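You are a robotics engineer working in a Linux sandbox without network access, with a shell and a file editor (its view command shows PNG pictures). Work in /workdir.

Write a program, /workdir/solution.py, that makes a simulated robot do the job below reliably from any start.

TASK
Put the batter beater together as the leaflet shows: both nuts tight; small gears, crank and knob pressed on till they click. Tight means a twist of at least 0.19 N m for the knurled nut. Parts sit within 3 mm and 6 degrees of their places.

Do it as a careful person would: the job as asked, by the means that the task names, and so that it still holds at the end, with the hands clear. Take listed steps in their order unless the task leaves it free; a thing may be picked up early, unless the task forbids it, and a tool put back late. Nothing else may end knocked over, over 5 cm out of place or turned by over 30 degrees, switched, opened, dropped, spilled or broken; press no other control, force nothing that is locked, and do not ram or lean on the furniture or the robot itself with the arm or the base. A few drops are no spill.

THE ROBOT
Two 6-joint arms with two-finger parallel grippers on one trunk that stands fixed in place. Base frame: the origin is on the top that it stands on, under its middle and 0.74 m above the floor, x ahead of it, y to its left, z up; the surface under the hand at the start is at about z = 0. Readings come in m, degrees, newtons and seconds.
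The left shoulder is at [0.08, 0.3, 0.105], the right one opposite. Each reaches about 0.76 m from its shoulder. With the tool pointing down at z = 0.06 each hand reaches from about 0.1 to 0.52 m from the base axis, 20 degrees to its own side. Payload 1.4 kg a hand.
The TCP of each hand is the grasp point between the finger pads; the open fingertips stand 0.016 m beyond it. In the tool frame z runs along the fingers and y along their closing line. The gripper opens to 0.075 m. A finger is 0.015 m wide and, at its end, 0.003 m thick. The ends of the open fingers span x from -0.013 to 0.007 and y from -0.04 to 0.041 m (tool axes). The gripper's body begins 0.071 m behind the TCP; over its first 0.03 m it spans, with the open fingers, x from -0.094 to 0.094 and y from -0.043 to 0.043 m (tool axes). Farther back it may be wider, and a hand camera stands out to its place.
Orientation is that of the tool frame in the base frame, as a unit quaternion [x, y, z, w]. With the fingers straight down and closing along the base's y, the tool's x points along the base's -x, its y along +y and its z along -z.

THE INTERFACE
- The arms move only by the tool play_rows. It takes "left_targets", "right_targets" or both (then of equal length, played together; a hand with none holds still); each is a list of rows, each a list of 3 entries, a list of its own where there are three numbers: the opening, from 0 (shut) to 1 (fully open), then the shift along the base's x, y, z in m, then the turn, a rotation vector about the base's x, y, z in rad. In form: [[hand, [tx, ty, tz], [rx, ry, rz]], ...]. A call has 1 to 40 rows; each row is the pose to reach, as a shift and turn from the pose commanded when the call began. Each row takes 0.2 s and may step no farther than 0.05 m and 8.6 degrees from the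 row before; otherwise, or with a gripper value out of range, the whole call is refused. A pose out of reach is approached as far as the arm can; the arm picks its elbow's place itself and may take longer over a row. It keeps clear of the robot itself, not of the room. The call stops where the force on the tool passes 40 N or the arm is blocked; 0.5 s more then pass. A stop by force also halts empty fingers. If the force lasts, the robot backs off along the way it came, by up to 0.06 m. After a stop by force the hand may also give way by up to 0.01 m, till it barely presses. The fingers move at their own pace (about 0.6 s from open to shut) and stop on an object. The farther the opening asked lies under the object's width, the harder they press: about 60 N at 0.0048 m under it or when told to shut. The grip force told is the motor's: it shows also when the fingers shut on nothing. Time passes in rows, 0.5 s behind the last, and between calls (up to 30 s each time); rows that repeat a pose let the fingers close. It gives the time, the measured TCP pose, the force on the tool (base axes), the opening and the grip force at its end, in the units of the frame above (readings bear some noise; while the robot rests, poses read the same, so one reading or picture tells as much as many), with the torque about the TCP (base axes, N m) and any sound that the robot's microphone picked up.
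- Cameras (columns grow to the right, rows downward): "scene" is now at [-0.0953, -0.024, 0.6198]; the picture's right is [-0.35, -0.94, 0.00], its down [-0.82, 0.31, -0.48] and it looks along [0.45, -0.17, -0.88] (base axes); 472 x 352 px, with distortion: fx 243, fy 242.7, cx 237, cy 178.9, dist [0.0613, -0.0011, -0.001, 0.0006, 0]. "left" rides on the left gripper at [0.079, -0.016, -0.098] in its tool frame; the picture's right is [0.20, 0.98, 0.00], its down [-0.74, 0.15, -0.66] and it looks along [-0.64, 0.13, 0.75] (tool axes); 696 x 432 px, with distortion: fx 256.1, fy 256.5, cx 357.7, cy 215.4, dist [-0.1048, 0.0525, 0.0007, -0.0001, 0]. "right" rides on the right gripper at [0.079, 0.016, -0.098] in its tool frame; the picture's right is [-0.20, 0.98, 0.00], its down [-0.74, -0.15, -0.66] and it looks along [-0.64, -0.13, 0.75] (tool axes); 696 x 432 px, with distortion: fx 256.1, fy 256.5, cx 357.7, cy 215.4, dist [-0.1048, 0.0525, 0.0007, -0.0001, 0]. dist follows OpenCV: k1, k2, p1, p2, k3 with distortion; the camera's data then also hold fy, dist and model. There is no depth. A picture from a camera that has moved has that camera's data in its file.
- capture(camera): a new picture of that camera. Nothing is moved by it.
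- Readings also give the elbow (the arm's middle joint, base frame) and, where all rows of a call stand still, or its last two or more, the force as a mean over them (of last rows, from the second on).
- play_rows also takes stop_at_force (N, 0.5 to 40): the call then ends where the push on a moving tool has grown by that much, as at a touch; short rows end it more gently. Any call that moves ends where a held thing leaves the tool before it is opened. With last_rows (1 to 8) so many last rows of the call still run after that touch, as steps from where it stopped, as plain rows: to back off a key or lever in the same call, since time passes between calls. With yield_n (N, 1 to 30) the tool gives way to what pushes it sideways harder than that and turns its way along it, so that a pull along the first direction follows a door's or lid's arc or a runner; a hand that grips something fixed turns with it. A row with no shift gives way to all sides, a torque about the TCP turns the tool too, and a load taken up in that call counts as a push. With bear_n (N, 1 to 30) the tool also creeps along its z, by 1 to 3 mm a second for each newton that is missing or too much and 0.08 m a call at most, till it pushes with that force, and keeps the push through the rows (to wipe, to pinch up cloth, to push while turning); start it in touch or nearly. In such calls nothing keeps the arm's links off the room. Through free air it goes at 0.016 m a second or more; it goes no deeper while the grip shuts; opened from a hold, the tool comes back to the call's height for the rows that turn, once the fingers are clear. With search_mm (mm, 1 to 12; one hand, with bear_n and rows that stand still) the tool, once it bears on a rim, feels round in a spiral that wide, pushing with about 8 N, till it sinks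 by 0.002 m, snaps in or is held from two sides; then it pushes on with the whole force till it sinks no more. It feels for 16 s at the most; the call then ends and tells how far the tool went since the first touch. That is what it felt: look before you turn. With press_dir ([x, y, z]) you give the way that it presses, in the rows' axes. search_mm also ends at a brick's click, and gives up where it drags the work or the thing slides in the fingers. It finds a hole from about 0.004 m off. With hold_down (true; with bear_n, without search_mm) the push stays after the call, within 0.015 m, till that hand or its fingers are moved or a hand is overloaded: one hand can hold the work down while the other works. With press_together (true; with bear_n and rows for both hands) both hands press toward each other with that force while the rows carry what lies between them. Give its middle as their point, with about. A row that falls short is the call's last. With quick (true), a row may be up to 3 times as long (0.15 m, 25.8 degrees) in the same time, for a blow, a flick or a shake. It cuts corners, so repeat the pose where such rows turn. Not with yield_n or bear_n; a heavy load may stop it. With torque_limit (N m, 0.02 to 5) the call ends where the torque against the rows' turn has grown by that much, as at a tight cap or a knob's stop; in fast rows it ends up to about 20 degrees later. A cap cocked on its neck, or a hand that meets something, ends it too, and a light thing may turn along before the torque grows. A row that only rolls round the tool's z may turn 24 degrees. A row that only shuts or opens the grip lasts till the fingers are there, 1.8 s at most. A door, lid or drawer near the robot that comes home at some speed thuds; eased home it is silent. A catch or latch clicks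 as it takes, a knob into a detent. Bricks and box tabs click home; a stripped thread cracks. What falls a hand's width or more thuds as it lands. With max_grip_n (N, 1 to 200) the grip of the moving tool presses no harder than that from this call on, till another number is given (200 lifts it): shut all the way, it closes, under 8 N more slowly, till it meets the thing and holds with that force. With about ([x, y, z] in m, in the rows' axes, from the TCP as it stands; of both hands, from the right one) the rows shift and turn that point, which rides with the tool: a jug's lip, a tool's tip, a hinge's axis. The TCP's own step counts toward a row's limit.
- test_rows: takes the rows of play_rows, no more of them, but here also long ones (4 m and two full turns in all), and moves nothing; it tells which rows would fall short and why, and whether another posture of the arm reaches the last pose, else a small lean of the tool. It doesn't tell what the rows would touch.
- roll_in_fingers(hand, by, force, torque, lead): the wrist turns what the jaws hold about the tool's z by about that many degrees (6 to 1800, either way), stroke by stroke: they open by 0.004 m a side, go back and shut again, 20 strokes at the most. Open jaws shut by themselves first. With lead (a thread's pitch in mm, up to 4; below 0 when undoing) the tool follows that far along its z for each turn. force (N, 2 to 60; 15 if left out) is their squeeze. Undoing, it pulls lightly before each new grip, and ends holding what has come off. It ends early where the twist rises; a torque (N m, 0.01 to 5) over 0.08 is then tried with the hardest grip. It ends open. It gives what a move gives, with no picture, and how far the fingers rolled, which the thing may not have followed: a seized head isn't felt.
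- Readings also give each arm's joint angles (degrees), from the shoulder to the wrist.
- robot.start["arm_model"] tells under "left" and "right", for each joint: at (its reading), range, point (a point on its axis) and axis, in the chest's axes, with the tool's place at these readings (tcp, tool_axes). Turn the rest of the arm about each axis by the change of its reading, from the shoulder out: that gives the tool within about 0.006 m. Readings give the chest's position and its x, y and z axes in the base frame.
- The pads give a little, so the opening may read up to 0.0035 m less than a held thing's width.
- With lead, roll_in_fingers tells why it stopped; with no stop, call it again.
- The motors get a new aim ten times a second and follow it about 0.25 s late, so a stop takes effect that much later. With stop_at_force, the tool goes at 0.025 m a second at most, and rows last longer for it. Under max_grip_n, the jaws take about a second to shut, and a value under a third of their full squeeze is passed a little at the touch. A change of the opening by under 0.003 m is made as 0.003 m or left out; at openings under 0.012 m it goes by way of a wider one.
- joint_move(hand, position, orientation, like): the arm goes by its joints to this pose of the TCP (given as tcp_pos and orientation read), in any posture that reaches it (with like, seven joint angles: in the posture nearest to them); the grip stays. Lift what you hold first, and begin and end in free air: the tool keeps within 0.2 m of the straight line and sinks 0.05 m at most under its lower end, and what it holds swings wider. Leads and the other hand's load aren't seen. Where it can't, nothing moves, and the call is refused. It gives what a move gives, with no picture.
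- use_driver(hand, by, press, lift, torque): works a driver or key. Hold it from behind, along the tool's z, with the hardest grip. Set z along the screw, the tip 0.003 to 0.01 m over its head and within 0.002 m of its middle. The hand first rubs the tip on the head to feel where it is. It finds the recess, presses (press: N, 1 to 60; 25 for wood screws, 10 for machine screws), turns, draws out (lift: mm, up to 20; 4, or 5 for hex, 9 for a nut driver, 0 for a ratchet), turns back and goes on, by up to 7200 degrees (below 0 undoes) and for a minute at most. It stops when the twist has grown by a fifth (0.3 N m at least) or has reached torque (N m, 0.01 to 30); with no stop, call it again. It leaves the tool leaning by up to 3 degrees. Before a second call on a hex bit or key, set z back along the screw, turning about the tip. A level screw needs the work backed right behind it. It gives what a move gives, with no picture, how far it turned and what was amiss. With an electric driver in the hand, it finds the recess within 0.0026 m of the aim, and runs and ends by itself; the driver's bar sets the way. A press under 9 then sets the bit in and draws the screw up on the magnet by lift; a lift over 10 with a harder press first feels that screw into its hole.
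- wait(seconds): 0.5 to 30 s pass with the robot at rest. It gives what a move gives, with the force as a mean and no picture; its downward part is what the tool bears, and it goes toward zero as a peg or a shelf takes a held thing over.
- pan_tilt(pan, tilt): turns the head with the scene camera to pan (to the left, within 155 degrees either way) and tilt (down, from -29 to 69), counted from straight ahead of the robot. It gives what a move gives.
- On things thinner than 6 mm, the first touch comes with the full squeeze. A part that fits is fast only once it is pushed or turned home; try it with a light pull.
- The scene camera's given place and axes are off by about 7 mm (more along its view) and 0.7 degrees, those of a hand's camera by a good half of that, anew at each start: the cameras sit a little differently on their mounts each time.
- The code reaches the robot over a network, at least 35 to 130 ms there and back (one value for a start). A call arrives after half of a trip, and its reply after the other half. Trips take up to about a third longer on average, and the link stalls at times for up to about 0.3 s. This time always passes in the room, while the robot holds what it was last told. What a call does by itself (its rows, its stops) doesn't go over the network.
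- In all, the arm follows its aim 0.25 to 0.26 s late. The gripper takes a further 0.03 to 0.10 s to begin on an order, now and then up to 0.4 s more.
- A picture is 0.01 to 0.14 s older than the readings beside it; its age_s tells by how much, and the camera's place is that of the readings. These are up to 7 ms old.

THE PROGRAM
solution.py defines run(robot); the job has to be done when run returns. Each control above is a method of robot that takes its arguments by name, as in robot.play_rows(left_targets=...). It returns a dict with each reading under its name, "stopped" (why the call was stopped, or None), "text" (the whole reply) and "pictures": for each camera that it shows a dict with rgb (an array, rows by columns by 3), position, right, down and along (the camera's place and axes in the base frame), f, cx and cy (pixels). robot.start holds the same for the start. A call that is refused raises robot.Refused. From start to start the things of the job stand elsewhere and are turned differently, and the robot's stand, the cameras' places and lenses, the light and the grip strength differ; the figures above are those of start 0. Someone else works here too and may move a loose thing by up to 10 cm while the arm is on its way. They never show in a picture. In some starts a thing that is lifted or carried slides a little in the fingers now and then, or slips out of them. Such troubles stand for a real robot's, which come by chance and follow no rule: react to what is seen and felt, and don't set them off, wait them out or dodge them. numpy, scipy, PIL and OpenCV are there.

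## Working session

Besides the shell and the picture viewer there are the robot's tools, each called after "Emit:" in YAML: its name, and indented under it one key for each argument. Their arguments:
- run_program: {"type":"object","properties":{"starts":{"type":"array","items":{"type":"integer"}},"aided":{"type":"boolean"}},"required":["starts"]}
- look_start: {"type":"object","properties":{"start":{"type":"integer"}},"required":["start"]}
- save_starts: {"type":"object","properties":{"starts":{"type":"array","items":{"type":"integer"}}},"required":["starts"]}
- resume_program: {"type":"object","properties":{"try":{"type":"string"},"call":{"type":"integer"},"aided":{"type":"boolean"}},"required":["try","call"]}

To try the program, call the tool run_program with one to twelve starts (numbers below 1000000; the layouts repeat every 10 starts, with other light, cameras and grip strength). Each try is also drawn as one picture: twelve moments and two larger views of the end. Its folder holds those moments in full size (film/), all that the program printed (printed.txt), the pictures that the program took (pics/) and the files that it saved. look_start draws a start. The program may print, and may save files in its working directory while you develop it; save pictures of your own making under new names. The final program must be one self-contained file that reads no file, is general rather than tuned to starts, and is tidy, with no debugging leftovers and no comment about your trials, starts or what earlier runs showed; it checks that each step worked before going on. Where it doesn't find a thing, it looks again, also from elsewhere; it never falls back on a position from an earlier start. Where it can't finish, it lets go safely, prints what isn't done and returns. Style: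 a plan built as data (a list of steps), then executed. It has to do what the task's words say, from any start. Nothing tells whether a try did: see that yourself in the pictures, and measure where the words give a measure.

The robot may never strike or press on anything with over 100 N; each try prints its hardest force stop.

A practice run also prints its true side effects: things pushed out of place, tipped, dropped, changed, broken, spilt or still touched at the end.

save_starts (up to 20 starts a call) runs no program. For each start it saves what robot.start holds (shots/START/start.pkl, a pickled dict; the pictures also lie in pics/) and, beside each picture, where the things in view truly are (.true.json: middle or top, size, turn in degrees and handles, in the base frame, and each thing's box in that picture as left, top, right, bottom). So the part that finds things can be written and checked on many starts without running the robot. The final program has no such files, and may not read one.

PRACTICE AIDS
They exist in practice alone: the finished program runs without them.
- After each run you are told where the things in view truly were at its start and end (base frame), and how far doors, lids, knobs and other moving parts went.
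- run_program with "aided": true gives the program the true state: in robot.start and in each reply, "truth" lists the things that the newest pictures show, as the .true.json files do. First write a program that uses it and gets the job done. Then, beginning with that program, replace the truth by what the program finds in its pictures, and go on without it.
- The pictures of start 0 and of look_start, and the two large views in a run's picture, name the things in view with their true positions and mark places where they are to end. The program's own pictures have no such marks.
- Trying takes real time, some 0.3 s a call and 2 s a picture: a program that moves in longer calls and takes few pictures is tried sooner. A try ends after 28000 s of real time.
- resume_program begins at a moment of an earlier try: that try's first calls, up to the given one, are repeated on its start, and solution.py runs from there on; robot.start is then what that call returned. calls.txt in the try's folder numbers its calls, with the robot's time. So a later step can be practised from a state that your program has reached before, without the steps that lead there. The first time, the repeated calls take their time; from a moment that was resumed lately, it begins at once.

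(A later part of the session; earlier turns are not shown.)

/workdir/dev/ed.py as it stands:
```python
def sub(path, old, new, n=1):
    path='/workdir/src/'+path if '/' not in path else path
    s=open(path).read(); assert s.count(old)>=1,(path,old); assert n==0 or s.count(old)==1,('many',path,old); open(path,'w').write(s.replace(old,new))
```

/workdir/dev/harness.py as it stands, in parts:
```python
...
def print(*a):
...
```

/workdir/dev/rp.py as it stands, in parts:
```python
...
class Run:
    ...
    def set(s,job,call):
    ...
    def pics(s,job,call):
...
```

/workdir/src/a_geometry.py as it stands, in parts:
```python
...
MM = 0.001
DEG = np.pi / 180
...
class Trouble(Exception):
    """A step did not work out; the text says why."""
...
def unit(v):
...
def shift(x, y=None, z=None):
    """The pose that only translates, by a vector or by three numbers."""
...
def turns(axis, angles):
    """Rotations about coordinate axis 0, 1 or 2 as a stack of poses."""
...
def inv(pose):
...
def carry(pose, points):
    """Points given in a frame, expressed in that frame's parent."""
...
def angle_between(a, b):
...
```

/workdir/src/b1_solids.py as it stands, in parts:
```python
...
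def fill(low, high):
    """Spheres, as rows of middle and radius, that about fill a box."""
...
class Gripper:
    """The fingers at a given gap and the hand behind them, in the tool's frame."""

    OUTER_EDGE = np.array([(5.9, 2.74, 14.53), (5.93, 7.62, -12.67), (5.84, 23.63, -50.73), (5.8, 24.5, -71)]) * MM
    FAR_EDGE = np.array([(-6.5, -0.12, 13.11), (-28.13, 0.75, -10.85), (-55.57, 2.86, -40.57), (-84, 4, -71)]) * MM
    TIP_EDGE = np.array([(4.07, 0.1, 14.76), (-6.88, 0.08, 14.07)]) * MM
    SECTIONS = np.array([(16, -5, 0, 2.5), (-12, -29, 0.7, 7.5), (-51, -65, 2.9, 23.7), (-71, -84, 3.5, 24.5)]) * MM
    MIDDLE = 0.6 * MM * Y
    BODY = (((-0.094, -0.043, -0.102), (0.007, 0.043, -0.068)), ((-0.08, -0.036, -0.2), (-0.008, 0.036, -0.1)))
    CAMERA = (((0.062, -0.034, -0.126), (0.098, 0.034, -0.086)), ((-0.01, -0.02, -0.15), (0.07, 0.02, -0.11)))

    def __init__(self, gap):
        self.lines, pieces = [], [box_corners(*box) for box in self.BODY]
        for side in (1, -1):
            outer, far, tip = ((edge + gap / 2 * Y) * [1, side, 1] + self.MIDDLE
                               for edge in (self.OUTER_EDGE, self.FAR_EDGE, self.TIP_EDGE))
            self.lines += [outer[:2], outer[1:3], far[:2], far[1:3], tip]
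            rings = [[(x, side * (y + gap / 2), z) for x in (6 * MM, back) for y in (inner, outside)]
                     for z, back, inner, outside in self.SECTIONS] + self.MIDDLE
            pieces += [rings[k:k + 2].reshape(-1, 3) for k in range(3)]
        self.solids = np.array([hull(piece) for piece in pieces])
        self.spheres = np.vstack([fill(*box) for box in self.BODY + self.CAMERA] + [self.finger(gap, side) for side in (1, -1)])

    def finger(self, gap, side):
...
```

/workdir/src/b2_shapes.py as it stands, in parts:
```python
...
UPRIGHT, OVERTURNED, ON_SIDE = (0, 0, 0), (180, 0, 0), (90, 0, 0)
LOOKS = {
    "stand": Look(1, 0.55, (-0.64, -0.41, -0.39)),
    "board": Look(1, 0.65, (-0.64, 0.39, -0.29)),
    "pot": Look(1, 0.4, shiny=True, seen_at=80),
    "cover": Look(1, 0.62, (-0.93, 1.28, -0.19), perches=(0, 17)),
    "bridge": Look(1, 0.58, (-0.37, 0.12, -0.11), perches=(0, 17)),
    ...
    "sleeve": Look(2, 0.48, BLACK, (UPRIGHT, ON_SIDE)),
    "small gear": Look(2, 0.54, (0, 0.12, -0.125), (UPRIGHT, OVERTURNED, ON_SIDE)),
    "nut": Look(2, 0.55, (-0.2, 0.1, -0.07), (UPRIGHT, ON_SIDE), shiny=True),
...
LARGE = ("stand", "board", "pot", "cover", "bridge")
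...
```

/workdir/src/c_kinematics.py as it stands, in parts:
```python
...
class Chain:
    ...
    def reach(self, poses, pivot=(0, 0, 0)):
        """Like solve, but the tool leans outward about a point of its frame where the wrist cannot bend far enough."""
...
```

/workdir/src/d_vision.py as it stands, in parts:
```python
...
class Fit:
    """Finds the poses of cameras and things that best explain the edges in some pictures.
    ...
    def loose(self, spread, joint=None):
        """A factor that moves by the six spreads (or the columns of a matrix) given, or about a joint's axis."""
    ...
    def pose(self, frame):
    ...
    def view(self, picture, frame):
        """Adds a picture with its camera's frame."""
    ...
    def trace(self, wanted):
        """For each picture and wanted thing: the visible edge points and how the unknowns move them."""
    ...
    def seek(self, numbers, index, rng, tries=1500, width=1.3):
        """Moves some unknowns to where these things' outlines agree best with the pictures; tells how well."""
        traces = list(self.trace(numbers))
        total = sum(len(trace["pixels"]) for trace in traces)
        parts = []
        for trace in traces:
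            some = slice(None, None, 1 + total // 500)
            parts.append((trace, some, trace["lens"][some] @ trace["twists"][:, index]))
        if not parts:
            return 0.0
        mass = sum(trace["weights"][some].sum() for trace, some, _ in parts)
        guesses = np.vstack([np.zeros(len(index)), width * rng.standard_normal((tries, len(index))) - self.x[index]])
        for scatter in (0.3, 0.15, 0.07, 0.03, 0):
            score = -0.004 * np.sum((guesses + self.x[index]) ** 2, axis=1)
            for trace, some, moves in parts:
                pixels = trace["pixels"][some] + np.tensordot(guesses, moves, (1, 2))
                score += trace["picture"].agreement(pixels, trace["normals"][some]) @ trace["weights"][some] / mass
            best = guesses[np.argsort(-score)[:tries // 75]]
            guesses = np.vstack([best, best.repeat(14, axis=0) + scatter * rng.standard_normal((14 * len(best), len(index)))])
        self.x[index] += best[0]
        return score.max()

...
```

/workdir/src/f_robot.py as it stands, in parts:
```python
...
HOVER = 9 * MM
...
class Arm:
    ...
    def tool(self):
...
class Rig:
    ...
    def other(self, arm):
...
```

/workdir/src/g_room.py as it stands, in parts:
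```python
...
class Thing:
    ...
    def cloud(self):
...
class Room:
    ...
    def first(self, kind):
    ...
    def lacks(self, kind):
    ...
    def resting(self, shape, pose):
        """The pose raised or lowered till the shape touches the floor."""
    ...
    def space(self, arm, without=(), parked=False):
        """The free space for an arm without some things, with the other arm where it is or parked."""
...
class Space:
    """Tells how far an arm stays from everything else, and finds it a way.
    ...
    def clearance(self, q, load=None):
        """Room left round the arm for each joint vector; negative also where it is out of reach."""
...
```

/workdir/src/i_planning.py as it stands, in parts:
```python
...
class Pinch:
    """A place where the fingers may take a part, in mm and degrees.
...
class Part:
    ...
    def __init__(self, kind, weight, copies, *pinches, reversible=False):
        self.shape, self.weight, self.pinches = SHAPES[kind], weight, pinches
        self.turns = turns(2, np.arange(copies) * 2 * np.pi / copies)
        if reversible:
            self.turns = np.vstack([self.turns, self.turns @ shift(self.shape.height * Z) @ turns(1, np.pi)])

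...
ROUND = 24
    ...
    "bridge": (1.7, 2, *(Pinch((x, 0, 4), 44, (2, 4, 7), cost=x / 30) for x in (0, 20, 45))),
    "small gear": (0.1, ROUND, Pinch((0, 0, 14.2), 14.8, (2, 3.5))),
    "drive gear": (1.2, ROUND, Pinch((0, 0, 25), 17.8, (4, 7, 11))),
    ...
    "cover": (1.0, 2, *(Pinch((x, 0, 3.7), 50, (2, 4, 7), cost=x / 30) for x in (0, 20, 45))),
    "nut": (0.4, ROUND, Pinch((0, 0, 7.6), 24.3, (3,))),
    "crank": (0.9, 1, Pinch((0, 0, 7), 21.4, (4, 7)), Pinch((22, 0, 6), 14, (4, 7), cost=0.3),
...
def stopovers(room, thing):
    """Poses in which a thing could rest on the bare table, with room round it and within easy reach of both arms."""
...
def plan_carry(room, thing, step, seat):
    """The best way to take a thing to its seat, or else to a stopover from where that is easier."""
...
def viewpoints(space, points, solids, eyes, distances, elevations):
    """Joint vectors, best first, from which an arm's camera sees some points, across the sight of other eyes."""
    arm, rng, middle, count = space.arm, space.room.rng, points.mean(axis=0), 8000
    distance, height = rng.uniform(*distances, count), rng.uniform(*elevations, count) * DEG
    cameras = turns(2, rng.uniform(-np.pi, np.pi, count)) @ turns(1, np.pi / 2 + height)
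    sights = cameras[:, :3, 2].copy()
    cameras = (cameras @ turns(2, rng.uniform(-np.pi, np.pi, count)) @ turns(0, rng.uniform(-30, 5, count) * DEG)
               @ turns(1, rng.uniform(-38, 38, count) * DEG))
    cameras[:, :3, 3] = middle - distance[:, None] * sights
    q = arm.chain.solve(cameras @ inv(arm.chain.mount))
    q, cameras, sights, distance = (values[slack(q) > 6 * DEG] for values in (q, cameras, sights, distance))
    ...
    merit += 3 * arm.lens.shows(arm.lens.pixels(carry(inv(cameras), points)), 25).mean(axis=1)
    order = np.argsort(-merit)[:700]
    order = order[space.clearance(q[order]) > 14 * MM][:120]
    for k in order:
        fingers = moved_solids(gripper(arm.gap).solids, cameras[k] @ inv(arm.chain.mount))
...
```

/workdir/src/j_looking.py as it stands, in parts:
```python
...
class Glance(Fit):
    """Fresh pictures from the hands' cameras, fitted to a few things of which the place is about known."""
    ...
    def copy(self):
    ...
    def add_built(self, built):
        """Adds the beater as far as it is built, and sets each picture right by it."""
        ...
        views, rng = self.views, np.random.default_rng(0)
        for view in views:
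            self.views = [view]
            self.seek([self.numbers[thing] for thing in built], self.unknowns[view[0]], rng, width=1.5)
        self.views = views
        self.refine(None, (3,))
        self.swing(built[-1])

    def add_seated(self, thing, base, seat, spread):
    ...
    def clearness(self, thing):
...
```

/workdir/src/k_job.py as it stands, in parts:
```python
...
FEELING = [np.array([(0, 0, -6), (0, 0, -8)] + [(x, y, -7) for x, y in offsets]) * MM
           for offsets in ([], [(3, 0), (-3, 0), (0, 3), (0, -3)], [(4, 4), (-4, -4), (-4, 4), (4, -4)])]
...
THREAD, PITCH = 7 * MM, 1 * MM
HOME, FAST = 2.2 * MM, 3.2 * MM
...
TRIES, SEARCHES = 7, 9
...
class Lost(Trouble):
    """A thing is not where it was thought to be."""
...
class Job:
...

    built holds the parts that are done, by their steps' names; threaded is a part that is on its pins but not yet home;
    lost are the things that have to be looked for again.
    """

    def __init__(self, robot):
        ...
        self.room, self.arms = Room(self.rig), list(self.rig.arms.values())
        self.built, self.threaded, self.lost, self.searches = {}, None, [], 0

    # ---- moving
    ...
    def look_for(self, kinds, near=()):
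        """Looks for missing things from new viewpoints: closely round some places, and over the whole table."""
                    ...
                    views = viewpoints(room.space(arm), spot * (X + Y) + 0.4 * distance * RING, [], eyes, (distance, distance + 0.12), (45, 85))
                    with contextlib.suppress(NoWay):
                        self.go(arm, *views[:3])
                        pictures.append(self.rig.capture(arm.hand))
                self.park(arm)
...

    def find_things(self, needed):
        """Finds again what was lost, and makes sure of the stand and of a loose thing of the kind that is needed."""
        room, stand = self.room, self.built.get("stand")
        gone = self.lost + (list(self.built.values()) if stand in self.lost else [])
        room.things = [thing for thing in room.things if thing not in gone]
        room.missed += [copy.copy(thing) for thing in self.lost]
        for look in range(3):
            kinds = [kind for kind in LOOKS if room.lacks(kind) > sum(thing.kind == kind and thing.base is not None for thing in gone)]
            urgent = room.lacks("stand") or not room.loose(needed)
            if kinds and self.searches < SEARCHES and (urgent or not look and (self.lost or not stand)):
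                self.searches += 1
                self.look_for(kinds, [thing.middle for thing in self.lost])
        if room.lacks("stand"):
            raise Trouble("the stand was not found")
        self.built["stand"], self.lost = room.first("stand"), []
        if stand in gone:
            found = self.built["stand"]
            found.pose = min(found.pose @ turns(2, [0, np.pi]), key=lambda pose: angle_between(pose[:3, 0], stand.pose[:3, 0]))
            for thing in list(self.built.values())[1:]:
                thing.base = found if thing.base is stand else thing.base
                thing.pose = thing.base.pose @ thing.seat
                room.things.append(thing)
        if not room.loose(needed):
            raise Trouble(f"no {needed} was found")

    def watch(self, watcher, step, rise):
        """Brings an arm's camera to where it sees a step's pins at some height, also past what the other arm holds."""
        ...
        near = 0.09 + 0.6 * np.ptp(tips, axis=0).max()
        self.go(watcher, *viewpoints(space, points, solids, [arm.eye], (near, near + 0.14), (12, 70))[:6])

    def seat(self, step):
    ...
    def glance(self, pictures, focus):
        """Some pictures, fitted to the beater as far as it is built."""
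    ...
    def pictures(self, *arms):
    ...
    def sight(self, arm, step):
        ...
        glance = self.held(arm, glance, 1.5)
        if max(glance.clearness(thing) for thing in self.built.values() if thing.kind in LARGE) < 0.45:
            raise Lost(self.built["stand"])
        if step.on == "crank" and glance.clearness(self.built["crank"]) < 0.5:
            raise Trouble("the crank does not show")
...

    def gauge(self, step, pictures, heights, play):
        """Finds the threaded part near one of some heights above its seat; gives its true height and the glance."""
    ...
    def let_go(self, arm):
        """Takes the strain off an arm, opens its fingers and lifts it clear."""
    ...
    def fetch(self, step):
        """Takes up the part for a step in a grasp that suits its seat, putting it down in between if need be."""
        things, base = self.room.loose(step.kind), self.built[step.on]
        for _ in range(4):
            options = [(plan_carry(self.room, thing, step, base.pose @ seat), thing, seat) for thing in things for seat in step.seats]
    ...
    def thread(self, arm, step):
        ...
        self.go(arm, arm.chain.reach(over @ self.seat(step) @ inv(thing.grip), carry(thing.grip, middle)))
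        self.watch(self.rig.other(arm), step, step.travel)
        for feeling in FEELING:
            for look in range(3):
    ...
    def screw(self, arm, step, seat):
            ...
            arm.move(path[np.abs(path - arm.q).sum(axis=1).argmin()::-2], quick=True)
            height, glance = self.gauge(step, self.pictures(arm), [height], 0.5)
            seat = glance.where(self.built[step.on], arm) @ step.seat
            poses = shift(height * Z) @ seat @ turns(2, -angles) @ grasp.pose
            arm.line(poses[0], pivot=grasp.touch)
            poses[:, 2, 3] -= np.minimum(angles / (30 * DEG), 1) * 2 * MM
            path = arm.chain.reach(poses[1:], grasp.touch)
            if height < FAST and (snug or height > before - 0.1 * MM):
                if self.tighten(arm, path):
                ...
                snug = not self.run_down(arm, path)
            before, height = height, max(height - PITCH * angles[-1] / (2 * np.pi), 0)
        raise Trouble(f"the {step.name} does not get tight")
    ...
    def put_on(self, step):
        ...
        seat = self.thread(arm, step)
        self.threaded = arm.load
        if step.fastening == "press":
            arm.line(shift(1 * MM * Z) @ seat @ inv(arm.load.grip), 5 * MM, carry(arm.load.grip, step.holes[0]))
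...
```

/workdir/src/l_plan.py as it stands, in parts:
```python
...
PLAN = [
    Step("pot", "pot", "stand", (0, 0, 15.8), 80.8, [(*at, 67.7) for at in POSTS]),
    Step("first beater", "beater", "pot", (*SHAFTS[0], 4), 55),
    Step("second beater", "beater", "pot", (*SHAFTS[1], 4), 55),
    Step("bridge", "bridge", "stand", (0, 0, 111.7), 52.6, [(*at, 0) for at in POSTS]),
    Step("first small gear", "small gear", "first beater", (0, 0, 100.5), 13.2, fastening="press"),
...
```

```bash
cd /workdir && cat src/h_finding.py; sed -n '1,/^class Gripper/p' src/b1_solids.py | grep -n -A14 "^def fill"
```

```text
# ---------------------------------------------------------------- finding things on the table

CELL = 2 * MM
TABLE = ((0.04, -0.72), (0.68, 0.64))


def table_grid(region, height, cell):
    grid = np.meshgrid(*(np.arange(low, high, cell) for low, high in zip(*region)), [height], indexing="ij")
    return np.stack(grid, axis=-1)[:, :, 0]


def table_features(picture):
    """For each pixel: its colour against the table's, and how near it is to an edge; nothing where the robot is."""
    logs = np.log(cv2.GaussianBlur(picture.rgb.astype(np.float32), (0, 0), 0.7) + 4)
    colours = np.dstack([logs.mean(axis=2), logs[..., 0] - logs[..., 1], logs[..., 2] - logs[..., 1]])
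    softer = np.log(np.exp(logs) + 8)
    slope = np.sqrt(sum(cv2.Scharr(softer, -1, dx, 1 - dx) ** 2 for dx in (0, 1)).sum(axis=2)) / 32
    features = np.dstack([colours, cv2.GaussianBlur(np.clip((slope - 0.02) / 0.06, 0, 1), (0, 0), 1.5)])
    features[picture.covered(picture.blockers, 8)] = np.nan
    pixels = picture.project(table_grid(((0.08, -0.65), (0.6, 0.5)), 0, 0.008).reshape(-1, 3))
    seen = sample(features, pixels[picture.shows(pixels)])[:, :3]
    seen = seen[(np.abs(seen[:, 1:] - [-0.11, 0.03]) < 0.13).all(axis=1)]
    if len(seen) < 100:
        return np.full_like(features, np.nan)
    table = np.median(seen, axis=0)
    for _ in range(5):
        table = np.average(seen, axis=0, weights=np.exp(-0.5 * np.sum(((seen - table) / [0.4, 0.03, 0.03]) ** 2, axis=1)))
    return features - np.float32([*table, 0])


def likeness(colours, colour):
    """From 0 to 1: how much these colours are like the given one."""
    spread = 0.045 + 0.25 * np.linalg.norm(colour[1:]) + 0.3 * (colour[0] < -1)
    return np.exp(-0.5 * np.sum(((colours[..., :3] - colour) / [0.4, spread, spread]) ** 2, axis=-1))


def presence(features, look):
    """From 0 to 1: how much these features speak for a thing with that look."""
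    coloured = 0 if look.colour is None else likeness(features, look.colour)
    metallic = np.exp(-np.maximum(np.abs(features[..., 1:3] - [0.15, -0.12]).max(axis=-1) - 0.25, 0) / 0.15)
    glint = np.maximum(features[..., 3], np.clip((features[..., 0] - 0.1) / 0.2, 0, 1) * (features[..., 1] > 0.04))
    return np.float32(np.maximum(coloured, look.shiny * metallic * glint))


def opened(image, width):
    """An image without its bright patches that are less than so many cells wide."""
    return cv2.morphologyEx(np.float32(image), cv2.MORPH_OPEN, cv2.getStructuringElement(cv2.MORPH_ELLIPSE, (width, width)))


def bulky(bare):
    """The cells of a view from above that belong to something much larger than a small part."""
    return ndimage.binary_dilation(opened(ndimage.binary_closing(bare < 0.5, iterations=2), 27), iterations=2)


def footprint(points):
    """Filters that average over a patch shaped like these points from above, and over a border round it."""
    reach = int(np.abs(points[:, :2]).max() / CELL) + 9
    patch = np.zeros((2 * reach + 1,) * 2, bool)
    patch[tuple((points[:, :2] / CELL).round().astype(int).T + reach)] = True
    patch = ndimage.binary_closing(patch, np.ones((3, 3)))
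    gap = ndimage.distance_transform_edt(~patch)
    border = (gap > 2) & (gap < 8)
    return np.float32(patch / patch.sum()), np.float32(border / border.sum())


class Search:
    """Looks for things in a set of pictures whose poses are known."""

    def __init__(self, room, pictures):
        self.room, self.pictures, self.top_views = room, pictures, {}
        for picture in pictures:
            if picture.features is None:
                picture.features = table_features(picture)

    def features_at(self, points):
        """What most pictures show at some points of the room."""
        stack = np.full((len(self.pictures),) + points.shape[:-1] + (4,), np.nan, np.float32)
        for layer, picture in zip(stack, self.pictures):
            pixels, sight = picture.project(points), picture.pose[:3, 3] - points
            seen = picture.shows(pixels) & (sight[..., 2] > 0.33 * np.linalg.norm(sight, axis=-1))
            layer[seen] = sample(picture.features, pixels[seen])
        count = np.isfinite(stack).sum(axis=0)
        stack.sort(axis=0)
        return np.nan_to_num(np.take_along_axis(stack, (count * [0.49, 0.49, 0.49, 0.3]).astype(int)[None], 0)[0]) * (count > 1)

    def top_view(self, height):
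        if height not in self.top_views:
            strips = np.array_split(table_grid(TABLE, height, CELL), 8)
            self.top_views[height] = np.vstack([self.features_at(strip) for strip in strips])
        return self.top_views[height]

    def bareness(self, features, points):
        """From 0 to 1: how much features seen at some points look like the bare table or board."""
        table = likeness(features * np.float32([0.5, 1, 1, 1]), np.zeros(3))
        return np.maximum(table, likeness(features, LOOKS["board"].colour) * (self.room.floor(points) > 0))

    def hints(self, kind, limit):
        """Places where the view from above suggests a kind of thing: some rough poses for each."""
        look, shape = LOOKS[kind], SHAPES[kind]
        grid, view = table_grid(TABLE, look.seen_at, CELL), self.top_view(look.seen_at)
        signs = presence(np.dstack([view[..., :3], opened(view[..., 3], 7)]), look)
        if kind == "pot":
            signs = np.maximum(view[..., 3], likeness(view, np.array(BLACK)))
        bare = self.bareness(view, grid)
        if kind in SMALL:
            signs[bulky(bare)] = 0
        for thing in self.room.things:
            if thing.kind != "board" and thing.grip is None:
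                low = thing.cloud[thing.cloud[:, 2] < look.seen_at + 0.03, :2]
                taken = cKDTree(low).query(grid[..., :2], distance_upper_bound=5 * MM)[0] < 1
                signs[taken], bare[taken] = 0, 0.7
        against = np.float32((1 if kind == "pot" else 0.5) * signs + (0.4 if kind in SMALL else 0.2) * (1 - bare))
        answers, upper = [], shape.cloud[shape.cloud[:, 2] > look.seen_at - 15 * MM]
        for rest in look.rests:
            count = 48 if kind in LARGE else 1 if shape.is_round and abs(rest[2, 2]) > 0.99 else 24
            poses = turns(2, np.arange(count) * 2 * np.pi / count) @ rest @ shift(-shape.middle)
            strengths = np.empty((count, *signs.shape), np.float32)
            for strength, (patch, border) in zip(strengths, (footprint(carry(pose, upper)) for pose in poses)):
                strength[:] = cv2.filter2D(signs, -1, patch, borderType=cv2.BORDER_CONSTANT) - cv2.filter2D(against, -1, border)
            answers.append((poses, strengths))
        best = np.max([strengths.max(axis=0) for _, strengths in answers], axis=0)
        for _ in range(limit):
            if best.max() < 0.1:
                return
            apart = np.linalg.norm(grid - grid.reshape(-1, 3)[best.argmax()], axis=-1)
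            near, guesses = apart < np.clip(0.35 * shape.radius, 0.008, 0.016), []
            for poses, strengths in answers:
                chosen = np.argsort(-strengths[:, near].max(axis=1))[:1 if kind in LARGE else 3]
                for k in np.union1d(chosen, (chosen + len(poses) // 2) % len(poses)):
                    guesses.append(shift(grid[near][strengths[k, near].argmax()] * [1, 1, 0]) @ poses[k])
            yield guesses
            best[apart < max(0.6 * shape.radius, 0.02)] = 0

    def best_views(self, point, count=8):
        """The pictures that show a point from nearest."""
        clear = [picture for picture in self.pictures if picture.shows(picture.project(point), 10)
                 and not hidden(picture.pose[:3, 3], point[None], picture.blockers)[0]]
        return sorted(clear, key=lambda picture: np.linalg.norm(picture.pose[:3, 3] - point))[:count]

    def trial(self, kind, pose, pictures, spread):
        """A fit of one thing that may move about its middle by the spreads given."""
        fit, middle = Fit(), carry(pose, SHAPES[kind].middle)
        for picture in pictures:
            fit.view(picture, [picture.pose])
        fit.thing(SHAPES[kind], [shift(middle), fit.loose(spread), shift(-middle) @ pose])
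        for thing in self.room.things:
            if thing.kind in ("pot", "stand") and thing.grip is None:
                fit.thing(thing.shape, [thing.pose])
        return fit

    def examine(self, kind, poses):
        """Fits a thing's outline from each of some rough poses; gives the best one's merit and pose."""
        look, shape = LOOKS[kind], SHAPES[kind]
        lever = max(shape.radius, 0.02)
        spread = [4 * MM, 4 * MM, 2 * MM, 2 * MM / lever, 2 * MM / lever, 4 * MM / lever]
        if kind in SMALL and np.ptp(self.room.floor(carry(poses[0], shape.cloud))) > 0:
            poses, spread[3:5] = poses[:1] + poses, [4.5 * MM / lever] * 2
        if not self.room.things:
            spread = [4 * MM, 4 * MM, 5 * MM, 1 * DEG, 1 * DEG, 2 * DEG]
        pictures = self.best_views(carry(poses[0], shape.middle) * [1, 1, 0] + look.seen_at * Z)
        if len(pictures) < 2:
            return 0.0, poses[0]
        fits = [self.trial(kind, shift(perch * Z) @ self.room.resting(shape, pose), pictures, spread)
                for pose in poses for perch in look.perches]
        scores = [fit.seek([0], np.arange(6), self.room.rng, 1500 if number < 2 else 600) for number, fit in enumerate(fits)]
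        results = []
        for fit in (fits[k] for k in np.argsort(scores)[-3:]):
            fit = self.trial(kind, fit.pose(fit.things[0][1]), pictures, 1.5 * np.array(spread))
            fit.refine([0], (3, 2, 1.5))
            support, mass = fit.support(0)
            results.append((support * mass / (mass + 25), fit.pose(fit.things[0][1])))
        support, pose = max(results, key=lambda result: result[0])
        present = presence(self.features_at(carry(pose, shape.sparse)), look).mean()
        return support / look.outline * min(0.5 + present, 1), pose

    def find(self, kinds):
        """Adds the things of these kinds that the room still lacks, the clearest first."""
        found = []
        for kind in filter(self.room.lacks, kinds):
            clear = []
            for poses in self.hints(kind, 24 if LOOKS[kind].shiny else 5):
                merit, pose = self.examine(kind, poses)
                thing = Thing(kind, pose)
                found.append((merit, thing))
                if merit * self.room.credit(thing) > 0.92 and not any(map(thing.overlaps, clear)):
                    clear.append(thing)
                if len(clear) == self.room.lacks(kind):
                    break
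        for merit, thing in sorted(found, key=lambda entry: -entry[0] * self.room.credit(entry[1])):
            if merit * self.room.credit(thing) ** 0.5 > 0.55 and self.room.lacks(thing.kind) and not any(map(thing.overlaps, self.room.things)):
                self.room.things.append(thing)

    def clutter(self, landmarks):
        """Points on all that stands on the table besides the things that were found."""
        grid, view = table_grid(TABLE, 12 * MM, CELL), self.top_view(12 * MM)
        taken = (bulky(self.bareness(view, grid)) & (self.room.floor(grid) == 0))[::3, ::3]
        feet, brown = grid[::3, ::3][taken] * [1, 1, 0], likeness(view, LOOKS["board"].colour)[::3, ::3][taken] > 0.4
        apart = cKDTree(np.vstack([thing.cloud[:, :2] for thing in self.room.things])).query(feet[:, :2])[0]
        sheet = leaflet_plane(landmarks)
        rise = (feet[:, 0] - sheet[0] - sheet[1] * feet[:, 1]) / sheet[2]
        slopes = [feet + height * Z + (height - rise)[:, None] * sheet[2] * X for height in np.arange(0, 0.28, 0.007)]
        leaflets = np.vstack([slope[(rise > 0.05) & (rise < 0.08)] for slope in slopes] + [(feet + rise[:, None] * Z)[(rise > 0) & (apart > 0.045)]])
        columns = feet[(apart > 0.03) & (rise < -0.02), None] + np.arange(0.02, 0.11, 0.01)[:, None] * Z
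        free = np.zeros(columns.shape[:2])
        for picture in self.pictures:
            bare = np.maximum(likeness(picture.features * np.float32([0.5, 1, 1, 1]), np.zeros(3)),
                              likeness(picture.features, LOOKS["board"].colour))
            free += sample(opened(bare > 0.5, 5), picture.project(columns)) > 0.5
        return thinned(np.vstack([feet[brown & (rise < 0)] + LEVELS[1] * Z, leaflets, columns[free < 2]]), 6 * MM)


def leaflet_plane(landmarks):
    """The leaning leaflets' face as a, b and c in x = a + b y + c z."""
    high = landmarks[(landmarks[:, 2] > 0.03) & (landmarks[:, 0] > 0.45)]
    if len(high) < 30:
        return np.array([9, 0, 1])
    terms, weights = np.c_[np.ones(len(high)), high[:, 1:]], np.ones(len(high))
    for spread in np.geomspace(0.03, 0.002, 8):
        plane = np.linalg.lstsq(terms * weights[:, None], high[:, 0] * weights, rcond=None)[0]
        weights = 1 / (1 + ((terms @ plane - high[:, 0]) / spread) ** 2)
    return plane
42:def fill(low, high):
43-    """Spheres, as rows of middle and radius, that about fill a box."""
44-    low, high = np.array(low), np.array(high)
45-    radius = (high - low).min() / 2
46-    counts = 1 + np.ceil((high - low - 2 * radius) / (1.4 * radius) - 0.01).astype(int)
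47-    grid = [np.linspace(a + radius, b - radius, count) for a, b, count in zip(low, high, counts)]
48-    return np.array([(*middle, 1.15 * radius) for middle in itertools.product(*grid)])
49-
50-
51-class Round:
52-    """An upright piece, given in mm: a profile of (radius, height) swept round a point or a rectangle.
53-
54-    The kind "hole" only has rims, "wall" is a thin shell, and "room" takes up space without an outline.
55-    Corners of the profile that are named in unseen make no edge in a picture.
56-    """
```

```bash
cd /workdir && dev/py - <<'EOF'
from rp import *
import time
seek=Fit.seek;S=[]
def sk(self,*a,**k):
    s=seek(self,*a,**k);S.append((round(float(s),2),round(sum(t['weights'].sum() for t in self.trace(a[0])))));return s
Fit.seek=sk
for run in ('027_start24','027_start28','027_start23'):
    r=Run(run);calls=sorted({int(m[1]) for l in r.log if (m:=re.match(r'\[(\d+).*glance .* \| sta',l))})
    for c in calls[::4]+[934]*(run[-2:]=='24'):
        job=r.job(c-1)
        if 'stand' not in job.built: continue
        ps=r.pics(job,c);built=list(job.built.values());S.clear()
        g=Glance(job.rig,ps,[built[-1].middle]);g.add_built(built)
        print(c,S,round(max(g.clearness(t) for t in built if t.kind in LARGE),2),end=' | ')
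    print()
EOF
```

```text
161 [(0.48, 109), (0.46, 141)] 1.18 | 242 [(0.41, 197), (0.5, 192)] 1.37 | 278 [(0.12, 178), (0.38, 172)] 0.95 | 324 [(0.4, 160), (0.46, 223)] 1.42 | 382 [(0.41, 181), (0.4, 265)] 0.98 | 414 [(0.51, 113), (0.5, 150)] 1.4 | 447 [(0.42, 136), (0.46, 104)] 1.03 | 486 [(0.08, 122), (0.39, 193)] 0.69 | 523 [(0.57, 162), (0.5, 148)] 1.15 | 548 [(0.53, 197)] 0.92 | 572 [(0.51, 198)] 0.9 | 596 [(0.54, 201)] 0.89 | 620 [(0.56, 190)] 1.0 | 660 [(0.39, 146), (0.4, 95)] 0.88 | 685 [(0.44, 113)] 0.95 | 709 [(0.45, 111)] 0.94 | 733 [(0.47, 107)] 0.95 | 757 [(0.46, 107)] 0.93 | 794 [(0.45, 113)] 0.95 | 826 [(0.45, 167), (0.0, 0)] 0.92 | 883 [(0.42, 147), (0.41, 137)] 0.91 | 934 [(0.05, 258), (0.5, 167)] 0.24 | 934 [(0.05, 258), (0.5, 167)] 0.24 | 
123 [(0.44, 185), (0.41, 137)] 1.11 | 143 [(0.43, 191), (0.37, 133)] 1.11 | 185 [(0.45, 271), (0.41, 89)] 1.11 | 239 [(0.5, 287), (0.53, 146)] 1.29 | 280 [(0.31, 244), (0.36, 187)] 1.15 | 308 [(0.5, 226)] 1.38 | 352 [(0.44, 283), (0.42, 178)] 0.93 | 392 [(0.4, 238), (0.38, 276)] 1.33 | 431 [(0.6, 167), (0.52, 219)] 1.53 | 472 [(0.04, 184), (0.4, 209)] 0.85 | 508 [(0.65, 78), (0.56, 157)] 1.04 | 533 [(0.56, 129)] 0.98 | 557 [(0.56, 134)] 0.96 | 581 [(0.56, 136)] 1.02 | 605 [(0.54, 135)] 0.97 | 638 [(0.53, 183), (0.0, 0)] 1.04 | 676 [(0.34, 121)] 1.0 | 700 [(0.38, 137)] 1.05 | 724 [(0.38, 123)] 1.0 | 748 [(0.38, 123)] 1.0 | 772 [(0.4, 137)] 1.02 | 808 [(0.38, 138)] 1.05 | 853 [(0.0, 0), (0.48, 155)] 1.03 | 910 [(0.47, 138)] 1.15 | 977 [(0.51, 196), (0.48, 165)] 0.93 | 
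117 [(0.44, 138), (0.41, 190)] 1.09 | 156 [(0.44, 201), (0.4, 200)] 1.12 | 200 [(0.28, 213), (0.2, 208)] 0.81 | 239 [(0.38, 222), (0.48, 231)] 1.35 | 370 [(0.45, 209), (0.4, 232)] 1.32 | 405 [(0.38, 210), (0.48, 259)] 1.4 | 441 [(0.43, 68), (0.6, 59)] 1.27 | 483 [(0.14, 193), (0.37, 218)] 0.92 | 525 [(0.52, 232)] 1.01 | 549 [(0.52, 234)] 0.98 | 573 [(0.51, 234)] 1.0 | 597 [(0.5, 235)] 0.97 | 621 [(0.5, 237)] 1.06 | 671 [(0.59, 29), (0.56, 115)] 1.13 | 694 [(0.54, 130)] 1.06 | 718 [(0.52, 128)] 1.06 | 742 [(0.5, 131)] 1.03 | 766 [(0.51, 129)] 1.02 | 805 [(0.51, 132)] 1.0 | 869 [(0.49, 207), (0.34, 130)] 1.03 | 891 [(0.47, 141)] 1.17 | 941 [(0.5, 198), (0.49, 167)] 1.17 | 983 [(0.42, 205), (0.32, 228)] 0.97 | 
```

```bash
cd /workdir && cp -r src src_027 && dev/py - <<'EOF'
from ed import sub
sub('j_looking.py','''        for view in views:
            self.views = [view]
            self.seek([self.numbers[thing] for thing in built], self.unknowns[view[0]], rng, width=1.5)
''','''        for view in views:
            self.views, unknowns = [view], self.unknowns[view[0]]
            for tries, width in ((1500, 1.5), (4500, 4)):
                if self.seek([self.numbers[thing] for thing in built], unknowns, rng, tries, width) > 0.2:
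                    break
                self.x[unknowns] = 0
''')
sub('d_vision.py','score = -0.004 * np.sum((guesses + self.x[index]) ** 2, axis=1)','score = -0.007 * np.sum(((guesses + self.x[index]) / width) ** 2, axis=1)')
sub('b1_solids.py','''    CAMERA = (((0.062''','''    HEELS = np.array([(-86, y, -58, 10) for y in (-24, -8, 8, 24)]) * MM
    CAMERA = (((0.062''')
sub('b1_solids.py','''        self.spheres = np.vstack([fill(*box) for box in self.BODY + self.CAMERA] + [self.finger(gap, side) for side in (1, -1)])''',
'''        self.spheres = np.vstack([fill(*box) for box in self.BODY + self.CAMERA] + [self.HEELS, self.finger(gap, 1), self.finger(gap, -1)])''')
EOF
dev/py - <<'EOF'
from rp import *
import time
seek=Fit.seek;S=[]
def sk(self,*a,**k):
    s=seek(self,*a,**k);S.append(round(float(s),2));return s
Fit.seek=sk
for run,calls in (('027_start24',(278,486,934)),('027_start28',(472,)),('027_start23',(200,483))):
    r=Run(run)
    for c in calls:
        job=r.job(c-1);ps=r.pics(job,c);built=list(job.built.values());S.clear();t=time.time()
        g=Glance(job.rig,ps,[built[-1].middle]);g.add_built(built)
        print(c,S,round(max(g.clearness(t) for t in built if t.kind in LARGE),2),round(time.time()-t,1),[np.round(np.linalg.norm(g.x[g.unknowns[p]]),1) for p in ps],[l[20:60] for l in r.log if l.startswith(f'[{c} ')][-2:])
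EOF
dev/py - <<'EOF'
from rp import *
import time
np.set_printoptions(precision=1,suppress=True,linewidth=160)
clear=Space.clearance
def cl(self,q,load=None):
    c=clear(self,q,load)
    if len(q)>200: print('  cands',len(q),'pct',np.percentile(c*1e3,[50,90,99,100]))
    return c
Space.clearance=cl
for run,call,hand in (('027_start24',191,'right'),('027_start24',212,'right'),('027_start25',176,'left')):
    r=Run(run);job=r.job(call);r.set(job,call);arm=job.rig.arms[hand];w=job.rig.other(arm);step=PLAN[2]
    t=job.room.loose('beater')[0];arm.load=t
    t.grip=inv(arm.tool)@shift((step.travel+1.5*HOVER)*Z)@job.seat(step)
    job.go=lambda a,*g: print(' goals',len(g))
    job.watch(w,step,step.travel)
EOF
```

```text
278 [0.13, 0.13, 0.38] 0.95 0.5 [np.float64(1.3), np.float64(1.3)] ['ance bridge 0.93 moved [-0.  0. -0.] [ 0', 'ance bridge 0.93 moved [-0.  0. -0.] [ 0']
486 [0.08, 0.09, 0.41] 0.69 0.7 [np.float64(0.9), np.float64(1.0)] ['lance cover 1.06 moved [-0.5 -0.1  0.1] ', 'lance cover 1.05 moved [-0.5 -0.1  0.1] ']
934 [0.05, 0.39, 0.5] 0.92 2.7 [np.float64(6.4), np.float64(2.2)] ['glance knob 0.87 moved [-2.3 -0.1  3.9] ', 'INT knob: the stand is not where it was ']
472 [0.04, 0.09, 0.39] 0.85 0.7 [np.float64(1.0), np.float64(0.9)] ['lance cover 1.03 moved [ 0. -0. -0.] [0.', 'lance cover 1.03 moved [ 0.  -0.  -0.1] ']
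200 [0.28, 0.19, 0.2] 0.81 0.4 [np.float64(0.7), np.float64(0.5)] [' first small gear', ' small gear right p10 w14.8 c1.1 at [ 40']
483 [0.15, 0.15, 0.37] 0.92 0.6 [np.float64(1.4), np.float64(1.1)] ['P first nut', 'E nut right p20 w24.3 c2.3 at [477.8 -63']
  cands 700 pct [-48.  -18.5  -2.4   7.9]
 goals 0
  cands 700 pct [-41.2 -13.   -1.1  13. ]
 goals 0
  cands 700 pct [-33.4  -8.4   4.3  29.3]
 goals 2
```

```bash
cd /workdir && dev/py - <<'EOF'
from ed import sub
sub('i_planning.py','''    order = np.argsort(-merit)[:700]
    order = order[space.clearance(q[order]) > 14 * MM][:120]
    for k in order:''','''    merit -= 4 * np.maximum(-40 * DEG - q[:, 1], 0)
    batches = (batch[space.clearance(q[batch]) > 14 * MM] for batch in np.array_split(np.argsort(-merit), 8))
    order = np.array(list(itertools.islice(itertools.chain.from_iterable(batches), 100)), int)
    for k in order:''')
sub('k_job.py','(near, near + 0.14), (12, 70))[:6])','(near, near + 0.18), (12, 70))[:6])')
sub('i_planning.py','points.mean(axis=0), 8000','points.mean(axis=0), 12000')
EOF
dev/py - <<'EOF'
from rp import *
import time
np.set_printoptions(precision=1,suppress=True,linewidth=160)
clear=Space.clearance
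def cl(self,q,load=None):
    c=clear(self,q,load)
    if len(q)>50: print(len(q),(c>.014).sum(),end='; ')
    return c
Space.clearance=cl
for run,call,hand,n in (('027_start24',191,'right',2),('027_start24',212,'right',2),('027_start25',176,'left',2),('027_start24',929,'right',13),('027_start23',118,'right',1)):
    r=Run(run);job=r.job(call);r.set(job,call);arm=job.rig.arms[hand];w=job.rig.other(arm);step=PLAN[n]
    t=job.room.loose(step.kind)[0];arm.load=t
    t.grip=inv(arm.tool)@shift((step.travel+1.5*HOVER)*Z)@job.seat(step)
    tip=carry(job.seat(step),step.holes[0])+step.travel*Z
    def go(a,*g):
        print(' goals',len(g),'t',round(time.time()-t0,1))
        for q in g[:2]:
            e=(a.chain.tool(q)@a.chain.mount)[:3,3]-tip;print('   ',q/DEG,'dist',round(np.linalg.norm(e)*1e3),'elev',round(np.arcsin(unit(e)[2])/DEG),'across',round(angle_between(e*[1,1,0],(arm.eye-tip)*[1,1,0])/DEG))
    job.go=go;t0=time.time()
    job.watch(w,step,step.travel)
EOF
```

```text
374 0; 374 0; 374 1; 374 1; 374 2; 374 3; 373 13; 373 35;  goals 6 t 4.9
    [ -5.3   2.2 109.1  71.   24.5 -70.5] dist 224 elev 52 across 110
    [-14.  -25.4 123.6  70.6  19.8 -13.6] dist 188 elev 54 across 141
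374 0; 374 0; 374 1; 374 3; 374 2; 374 4; 373 17; 373 60;  goals 6 t 4.6
    [ -5.3   2.2 109.1  71.   24.5 -70.5] dist 224 elev 52 across 110
    [-14.  -25.4 123.6  70.6  19.8 -13.6] dist 188 elev 54 across 141
357 0; 357 2; 357 2; 357 5; 357 25; 357 27; 356 41;  goals 6 t 3.7
    [ -5.1 -13.4 130.5  57.1 -28.3  17.6] dist 170 elev 39 across 105
    [-17.2 -13.5 134.7  52.7 -73.3  -4.3] dist 199 elev 34 across 109
117 2; 117 4; 117 13; 117 13; 117 7; 117 24; 117 26; 117 31;  goals 6 t 1.8
    [-18.7 -10.  104.3  81.6  55.1  54.6] dist 148 elev 11 across 81
    [-14.2 -27.9 110.7  68.2  54.4  56. ] dist 163 elev 12 across 82
346 0; 346 1; 346 0; 346 0; 346 3; 346 7; 346 17; 346 42;  goals 6 t 4.1
    [-27.6 -20.  154.2  34.3  58.3 -62.4] dist 210 elev 40 across 138
    [-132.9  -34.3  149.2   63.   -61.5  101.8] dist 264 elev 49 across 120
```

```bash
cd /workdir && dev/py - <<'EOF'
from ed import sub
sub('k_job.py','''        room, stand = self.room, self.built.get("stand")
        gone = self.lost + (list(self.built.values()) if stand in self.lost else [])
        room.things = [thing for thing in room.things if thing not in gone]
        room.missed += [copy.copy(thing) for thing in self.lost]
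        for look in range(3):
            kinds = [kind for kind in LOOKS if room.lacks(kind) > sum(thing.kind == kind and thing.base is not None for thing in gone)]
            urgent = room.lacks("stand") or not room.loose(needed)
            if kinds and self.searches < SEARCHES and (urgent or not look and (self.lost or not stand)):
                self.searches += 1
                self.look_for(kinds, [thing.middle for thing in self.lost])
        if room.lacks("stand"):
            raise Trouble("the stand was not found")
        self.built["stand"], self.lost = room.first("stand"), []
        if stand in gone:
            found = self.built["stand"]
            found.pose = min(found.pose @ turns(2, [0, np.pi]), key=lambda pose: angle_between(pose[:3, 0], stand.pose[:3, 0]))
            for thing in list(self.built.values())[1:]:
                thing.base = found if thing.base is stand else thing.base
                thing.pose = thing.base.pose @ thing.seat
                room.things.append(thing)
        if not room.loose(needed):
            raise Trouble(f"no {needed} was found")
''','''        room = self.room
        room.things = [thing for thing in room.things if thing not in self.lost]
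        room.missed += [copy.copy(thing) for thing in self.lost]
        for look in range(3):
            kinds = list(filter(room.lacks, LOOKS))
            urgent = room.lacks("stand") or not room.loose(needed)
            if kinds and self.searches < SEARCHES and (urgent or not look and (self.lost or not self.built)):
                self.searches += 1
                self.look_for(kinds, [thing.middle for thing in self.lost])
        self.lost = []
        for kind in ("stand", needed):
            if not room.loose(kind):
                raise Trouble(f"no {kind} was found")
        self.built["stand"] = room.first("stand")
''')
sub('k_job.py','''        if max(glance.clearness(thing) for thing in self.built.values() if thing.kind in LARGE) < 0.45:
            raise Lost(self.built["stand"])
''','''        if max(glance.clearness(thing) for thing in self.built.values() if thing.kind in LARGE) < 0.45:
            raise Lost(self.built["stand"]) if len(self.built) == 1 and not self.threaded else Trouble("the beater does not show")
''')
sub('k_job.py','''        self.watch(self.rig.other(arm), step, step.travel)
        for feeling in FEELING:''','''        with contextlib.suppress(NoWay):
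            self.watch(self.rig.other(arm), step, step.travel)
        for feeling in FEELING:''')
sub('k_job.py','''            height, glance = self.gauge(step, self.pictures(arm), [height], 0.5)
            seat = glance''','''            height, glance = self.gauge(step, self.pictures(arm), [height], 0.5)
            if height < THREAD - self.wound - 3.5 * MM:
                self.let_go(arm)
                thing.pose, self.threaded = self.seat(step) @ thing.shape.overturn, None
                raise Trouble(f"the {step.name} slid past its thread, so it is upside down")
            seat = glance''')
sub('k_job.py','''            path = arm.chain.reach(poses[1:], grasp.touch)
            if height < FAST''','''            path, advance = arm.chain.reach(poses[1:], grasp.touch), PITCH * angles[-1] / (2 * np.pi)
            self.wound += advance
            if height < FAST''')
sub('k_job.py','max(height - PITCH * angles[-1] / (2 * np.pi), 0)','max(height - advance, 0)')
sub('k_job.py','''        self.threaded = arm.load
''','''        self.threaded, self.wound = arm.load, 0
''')
sub('k_job.py','''        self.built, self.threaded, self.lost, self.searches = {}, None, [], 0
''','''        self.built, self.threaded, self.wound = {}, None, 0
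        self.lost, self.searches = [], 0
''')
sub('k_job.py','''    built holds the parts that are done, by their steps' names; threaded is a part that is on its pins but not yet home;
    lost are the things that have to be looked for again.''','''    built holds the parts that are done, by their steps' names; threaded is a part that is on its pins but not yet home,
    and wound how far it has been screwed down at most; lost are the things that have to be looked for again.''')
sub('k_job.py','''        things, base = self.room.loose(step.kind), self.built[step.on]
''','''        base, loose = self.built[step.on], self.room.loose(step.kind)
        things = [thing for thing in loose if np.linalg.norm(thing.middle - self.seat(step)[:3, 3]) < 0.02] or loose
''')
sub('i_planning.py','self.turns @ shift(self.shape.height * Z) @ turns(1, np.pi)])','self.turns @ self.shape.overturn])')
sub('i_planning.py','''"nut": (0.4, ROUND, Pinch((0, 0, 7.6), 24.3, (3,))),''','''"nut": (0.4, ROUND, Pinch((0, 0, 7.6), 24.3, (3,)), Pinch((0, 0, 4.1), 24.3, (3,), cost=3.0)),''')
sub('i_planning.py','''Pinch((0, 0, 14.2), 14.8, (2, 3.5))),''','''Pinch((0, 0, 14.2), 14.8, (2, 3.5)), Pinch((0, 0, 3.5), 24, (3,), cost=3.0)),''')
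sub('b2_shapes.py','(UPRIGHT, OVERTURNED, ON_SIDE)),','(UPRIGHT, OVERTURNED, ON_SIDE, (112, 0, 0))),')
EOF
sed -n '/^class Shape/,/^class Gripper/p' src/b1_solids.py
```

```text
class Shape:
    """A rigid thing made of upright pieces."""

    def __init__(self, *pieces):
        self.pieces = pieces
        self.solids = np.array([solid for piece in pieces for solid in piece.solids()])
        self.cloud = np.vstack([piece.surface() for piece in pieces])
        self.middle = (self.cloud.min(axis=0) + self.cloud.max(axis=0)) / 2
        self.radius = np.linalg.norm(self.cloud - self.middle, axis=1).max()
        self.sparse = thinned(self.cloud, np.clip(0.1 * self.radius, 3 * MM, 12 * MM))
        self.height = self.cloud[:, 2].max()
        self.is_round = not any(piece.at.any() or piece.half.any() for piece in pieces)

    def edges(self, eye, spacing):
        """Edge rows as seen from the eye, about this angle apart, with their piece's number."""
        rows = []
        for number, piece in enumerate(self.pieces):
            distance = max(np.linalg.norm(eye - [*piece.at, piece.profile[:, 1].mean()]), 0.08)
            found = piece.edges(eye, spacing * distance)
            rows.append(np.c_[found, np.full(len(found), number)])
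        return np.vstack(rows)


class Gripper:
```

```bash
cd /workdir && dev/py - <<'EOF'
from ed import sub
sub('b1_solids.py','''        self.height = self.cloud[:, 2].max()
''','''        self.height = self.cloud[:, 2].max()
        self.overturn = shift(self.height * Z) @ turns(1, np.pi)
''')
EOF
cat dev/plan3.py; cat > dev/plan5.py <<'EOF'
# plans from odd resting poses: plan5.py RUN
from rp import *
import time
r=Run(sys.argv[1])
def chain(job,thing,step,tag):
    out=[];t0=time.time();base=job.built[step.on]
    for k in range(4):
        way=min((plan_carry(job.room,thing,step,base.pose@s) for s in step.seats),key=lambda w:w.cost)
        out.append(f'{way.arm.hand[0]} p{way.grasp.pitch/DEG:.0f} w{way.grasp.width*1e3:.0f} c{way.cost:.1f} '+('SEAT' if way.last else f'->up{way.end[2,2]:.1f}'))
        if way.last or np.isinf(way.cost): break
        thing.pose=way.end
    print(tag,out,round(time.time()-t0),'s',flush=True)
names={m[2]:int(m[1]) for l in r.log if (m:=re.match(r'\[(\d+).*STEP (.*)',l))}
for n in map(int,sys.argv[2:]):
    step=PLAN[n];job=r.job(names[step.name]);thing=job.room.loose(step.kind)[0];home=thing.pose
    spot=next(iter(stopovers(job.room,thing)));spot=carry(spot,thing.shape.middle)
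    rests=LOOKS[step.kind].rests+([turns(0,np.pi)] if step.kind=='nut' else [])
    for rest in rests:
        for yaw in (0.5,2.5):
            thing.pose=job.room.resting(thing.shape,shift(spot)@turns(2,yaw)@rest@shift(-thing.shape.middle))
            chain(job,thing,step,f'{step.kind} up{rest[2,2]:.1f} yaw{yaw}')
            if abs(rest[2,2])>.99 and thing.shape.is_round: break
    if step.kind=='nut':
        thing.pose=job.seat(step)@thing.shape.overturn;chain(job,thing,step,'nut on post')
EOF
(dev/py dev/plan5.py 027_start20 10 4 > /tmp/p1.txt 2>&1 &); dev/py dev/plan5.py 027_start29 11 5 6; sleep 5; cat /tmp/p1.txt
```

```text
from st import *
def scene(n):
    job=load(f'024_start1{n}/s0058')
    for a in job.arms:a.aim=a.motors=a.mirrored(G['PARKED'])
    return job
if __name__=='__main__':
  for n in sys.argv[1:]:
    n,_,want=n.partition(':');job=scene(n);room=job.room;job.built['stand']=room.first('stand');out=[];t0=time.time()
    for step in PLAN:
        things=room.loose(step.kind);seat=job.seat(step);o=step.kind[:3]
        if not things: out.append(o+' MISSING');job.built[step.name]=Thing(step.kind,seat);continue
        th=things[0]
        if want and not step.kind.startswith(tuple(want.split(','))):things=[]
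        for k in range(3 if things else 0):
            w,th,step.seat=min(((plan_carry(room,t,step,job.built[step.on].pose@s),t,s) for t in things for s in step.seats),key=lambda o:o[0].cost);things=[th];seat=job.seat(step)
            o+=f" {w.arm.hand[0]}{w.cost:.1f}p{w.grasp.pitch/DEG:.0f}w{w.grasp.width*1e3:.0f}"
            if w.last: break
            th.pose=w.end;o+='>'
        if things and step.fastening=='press':
            pc=pressing_costs(w.arm.chain,seat@w.grasp.pose,w.grasp.place,seat);o+=f' s{pc:.1f}'
            if pc>1:
                th.pose=seat;w=plan_hold(room,th,step);o+=f" RE {w.arm.hand[0]}{w.cost:.1f}p{w.grasp.pitch/DEG:.0f}w{w.grasp.width*1e3:.0f} s{pressing_costs(w.arm.chain,seat@w.grasp.pose,w.grasp.place,seat):.1f}"
        th.pose=seat;th.base=1;job.built[step.name]=th
        if things:out.append(o)
    print(n,f'{time.time()-t0:.0f}s',' | '.join(out),flush=True)
nut up1.0 yaw0.5 ['l p20 w24 c2.4 SEAT'] 3 s
nut up0.0 yaw0.5 ['l p70 w24 c4.3 SEAT'] 1 s
nut up0.0 yaw2.5 ['l p-90 w24 c5.5 ->up0.0', 'l p60 w24 c3.8 SEAT'] 21 s
nut up-1.0 yaw0.5 ['l p-130 w24 c8.9 ->up0.0', 'l p60 w24 c3.8 SEAT'] 21 s
nut on post ['l p-100 w24 c7.1 ->up0.0', 'l p60 w24 c3.8 SEAT'] 20 s
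small gear up1.0 yaw0.5 ['l p10 w15 c1.0 SEAT'] 3 s
small gear up-1.0 yaw0.5 ['l p-130 w24 c7.8 ->up0.0', 'r p-50 w15 c3.4 SEAT'] 23 s
small gear up0.0 yaw0.5 ['r p-50 w15 c3.2 SEAT'] 2 s
small gear up0.0 yaw2.5 ['l p-70 w24 c5.8 ->up0.0', 'l p-40 w15 c2.5 SEAT'] 25 s
small gear up-0.4 yaw0.5 ['r p90 w24 c6.5 ->up0.0', 'l p-40 w15 c2.5 SEAT'] 26 s
small gear up-0.4 yaw2.5 ['l p-90 w24 c6.0 ->up0.0', 'l p-40 w15 c2.5 SEAT'] 24 s
drive gear up1.0 yaw0.5 ['l p20 w18 c0.7 SEAT'] 5 s
drive gear up-0.4 yaw0.5 ['r p90 w18 c3.0 SEAT'] 2 s
drive gear up-0.4 yaw2.5 ['l p90 w18 c2.7 SEAT'] 2 s
nut up1.0 yaw0.5 ['r p20 w24 c2.5 SEAT'] 2 s
nut up0.0 yaw0.5 ['l p90 w24 c5.3 SEAT'] 12 s
nut up0.0 yaw2.5 ['l p70 w24 c3.6 SEAT'] 1 s
nut up-1.0 yaw0.5 ['l p-130 w24 c8.6 ->up0.0', 'l p70 w24 c3.7 SEAT'] 13 s
nut on post ['l p-110 w24 c6.9 ->up0.0', 'l p70 w24 c3.6 SEAT'] 13 s
small gear up1.0 yaw0.5 ['r p10 w15 c1.1 SEAT'] 3 s
small gear up-1.0 yaw0.5 ['r p140 w24 c7.1 ->up0.0', 'l p-40 w15 c2.5 SEAT'] 17 s
small gear up0.0 yaw0.5 ['r p-90 w24 c6.1 ->up0.0', 'l p-40 w15 c2.5 SEAT'] 17 s
small gear up0.0 yaw2.5 ['l p-40 w15 c2.8 SEAT'] 2 s
small gear up-0.4 yaw0.5 ['r p-80 w24 c6.2 ->up0.0', 'l p-40 w15 c2.5 SEAT'] 17 s
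small gear up-0.4 yaw2.5 ['l p-70 w24 c5.8 ->up0.0', 'l p-40 w15 c2.5 SEAT'] 17 s
```

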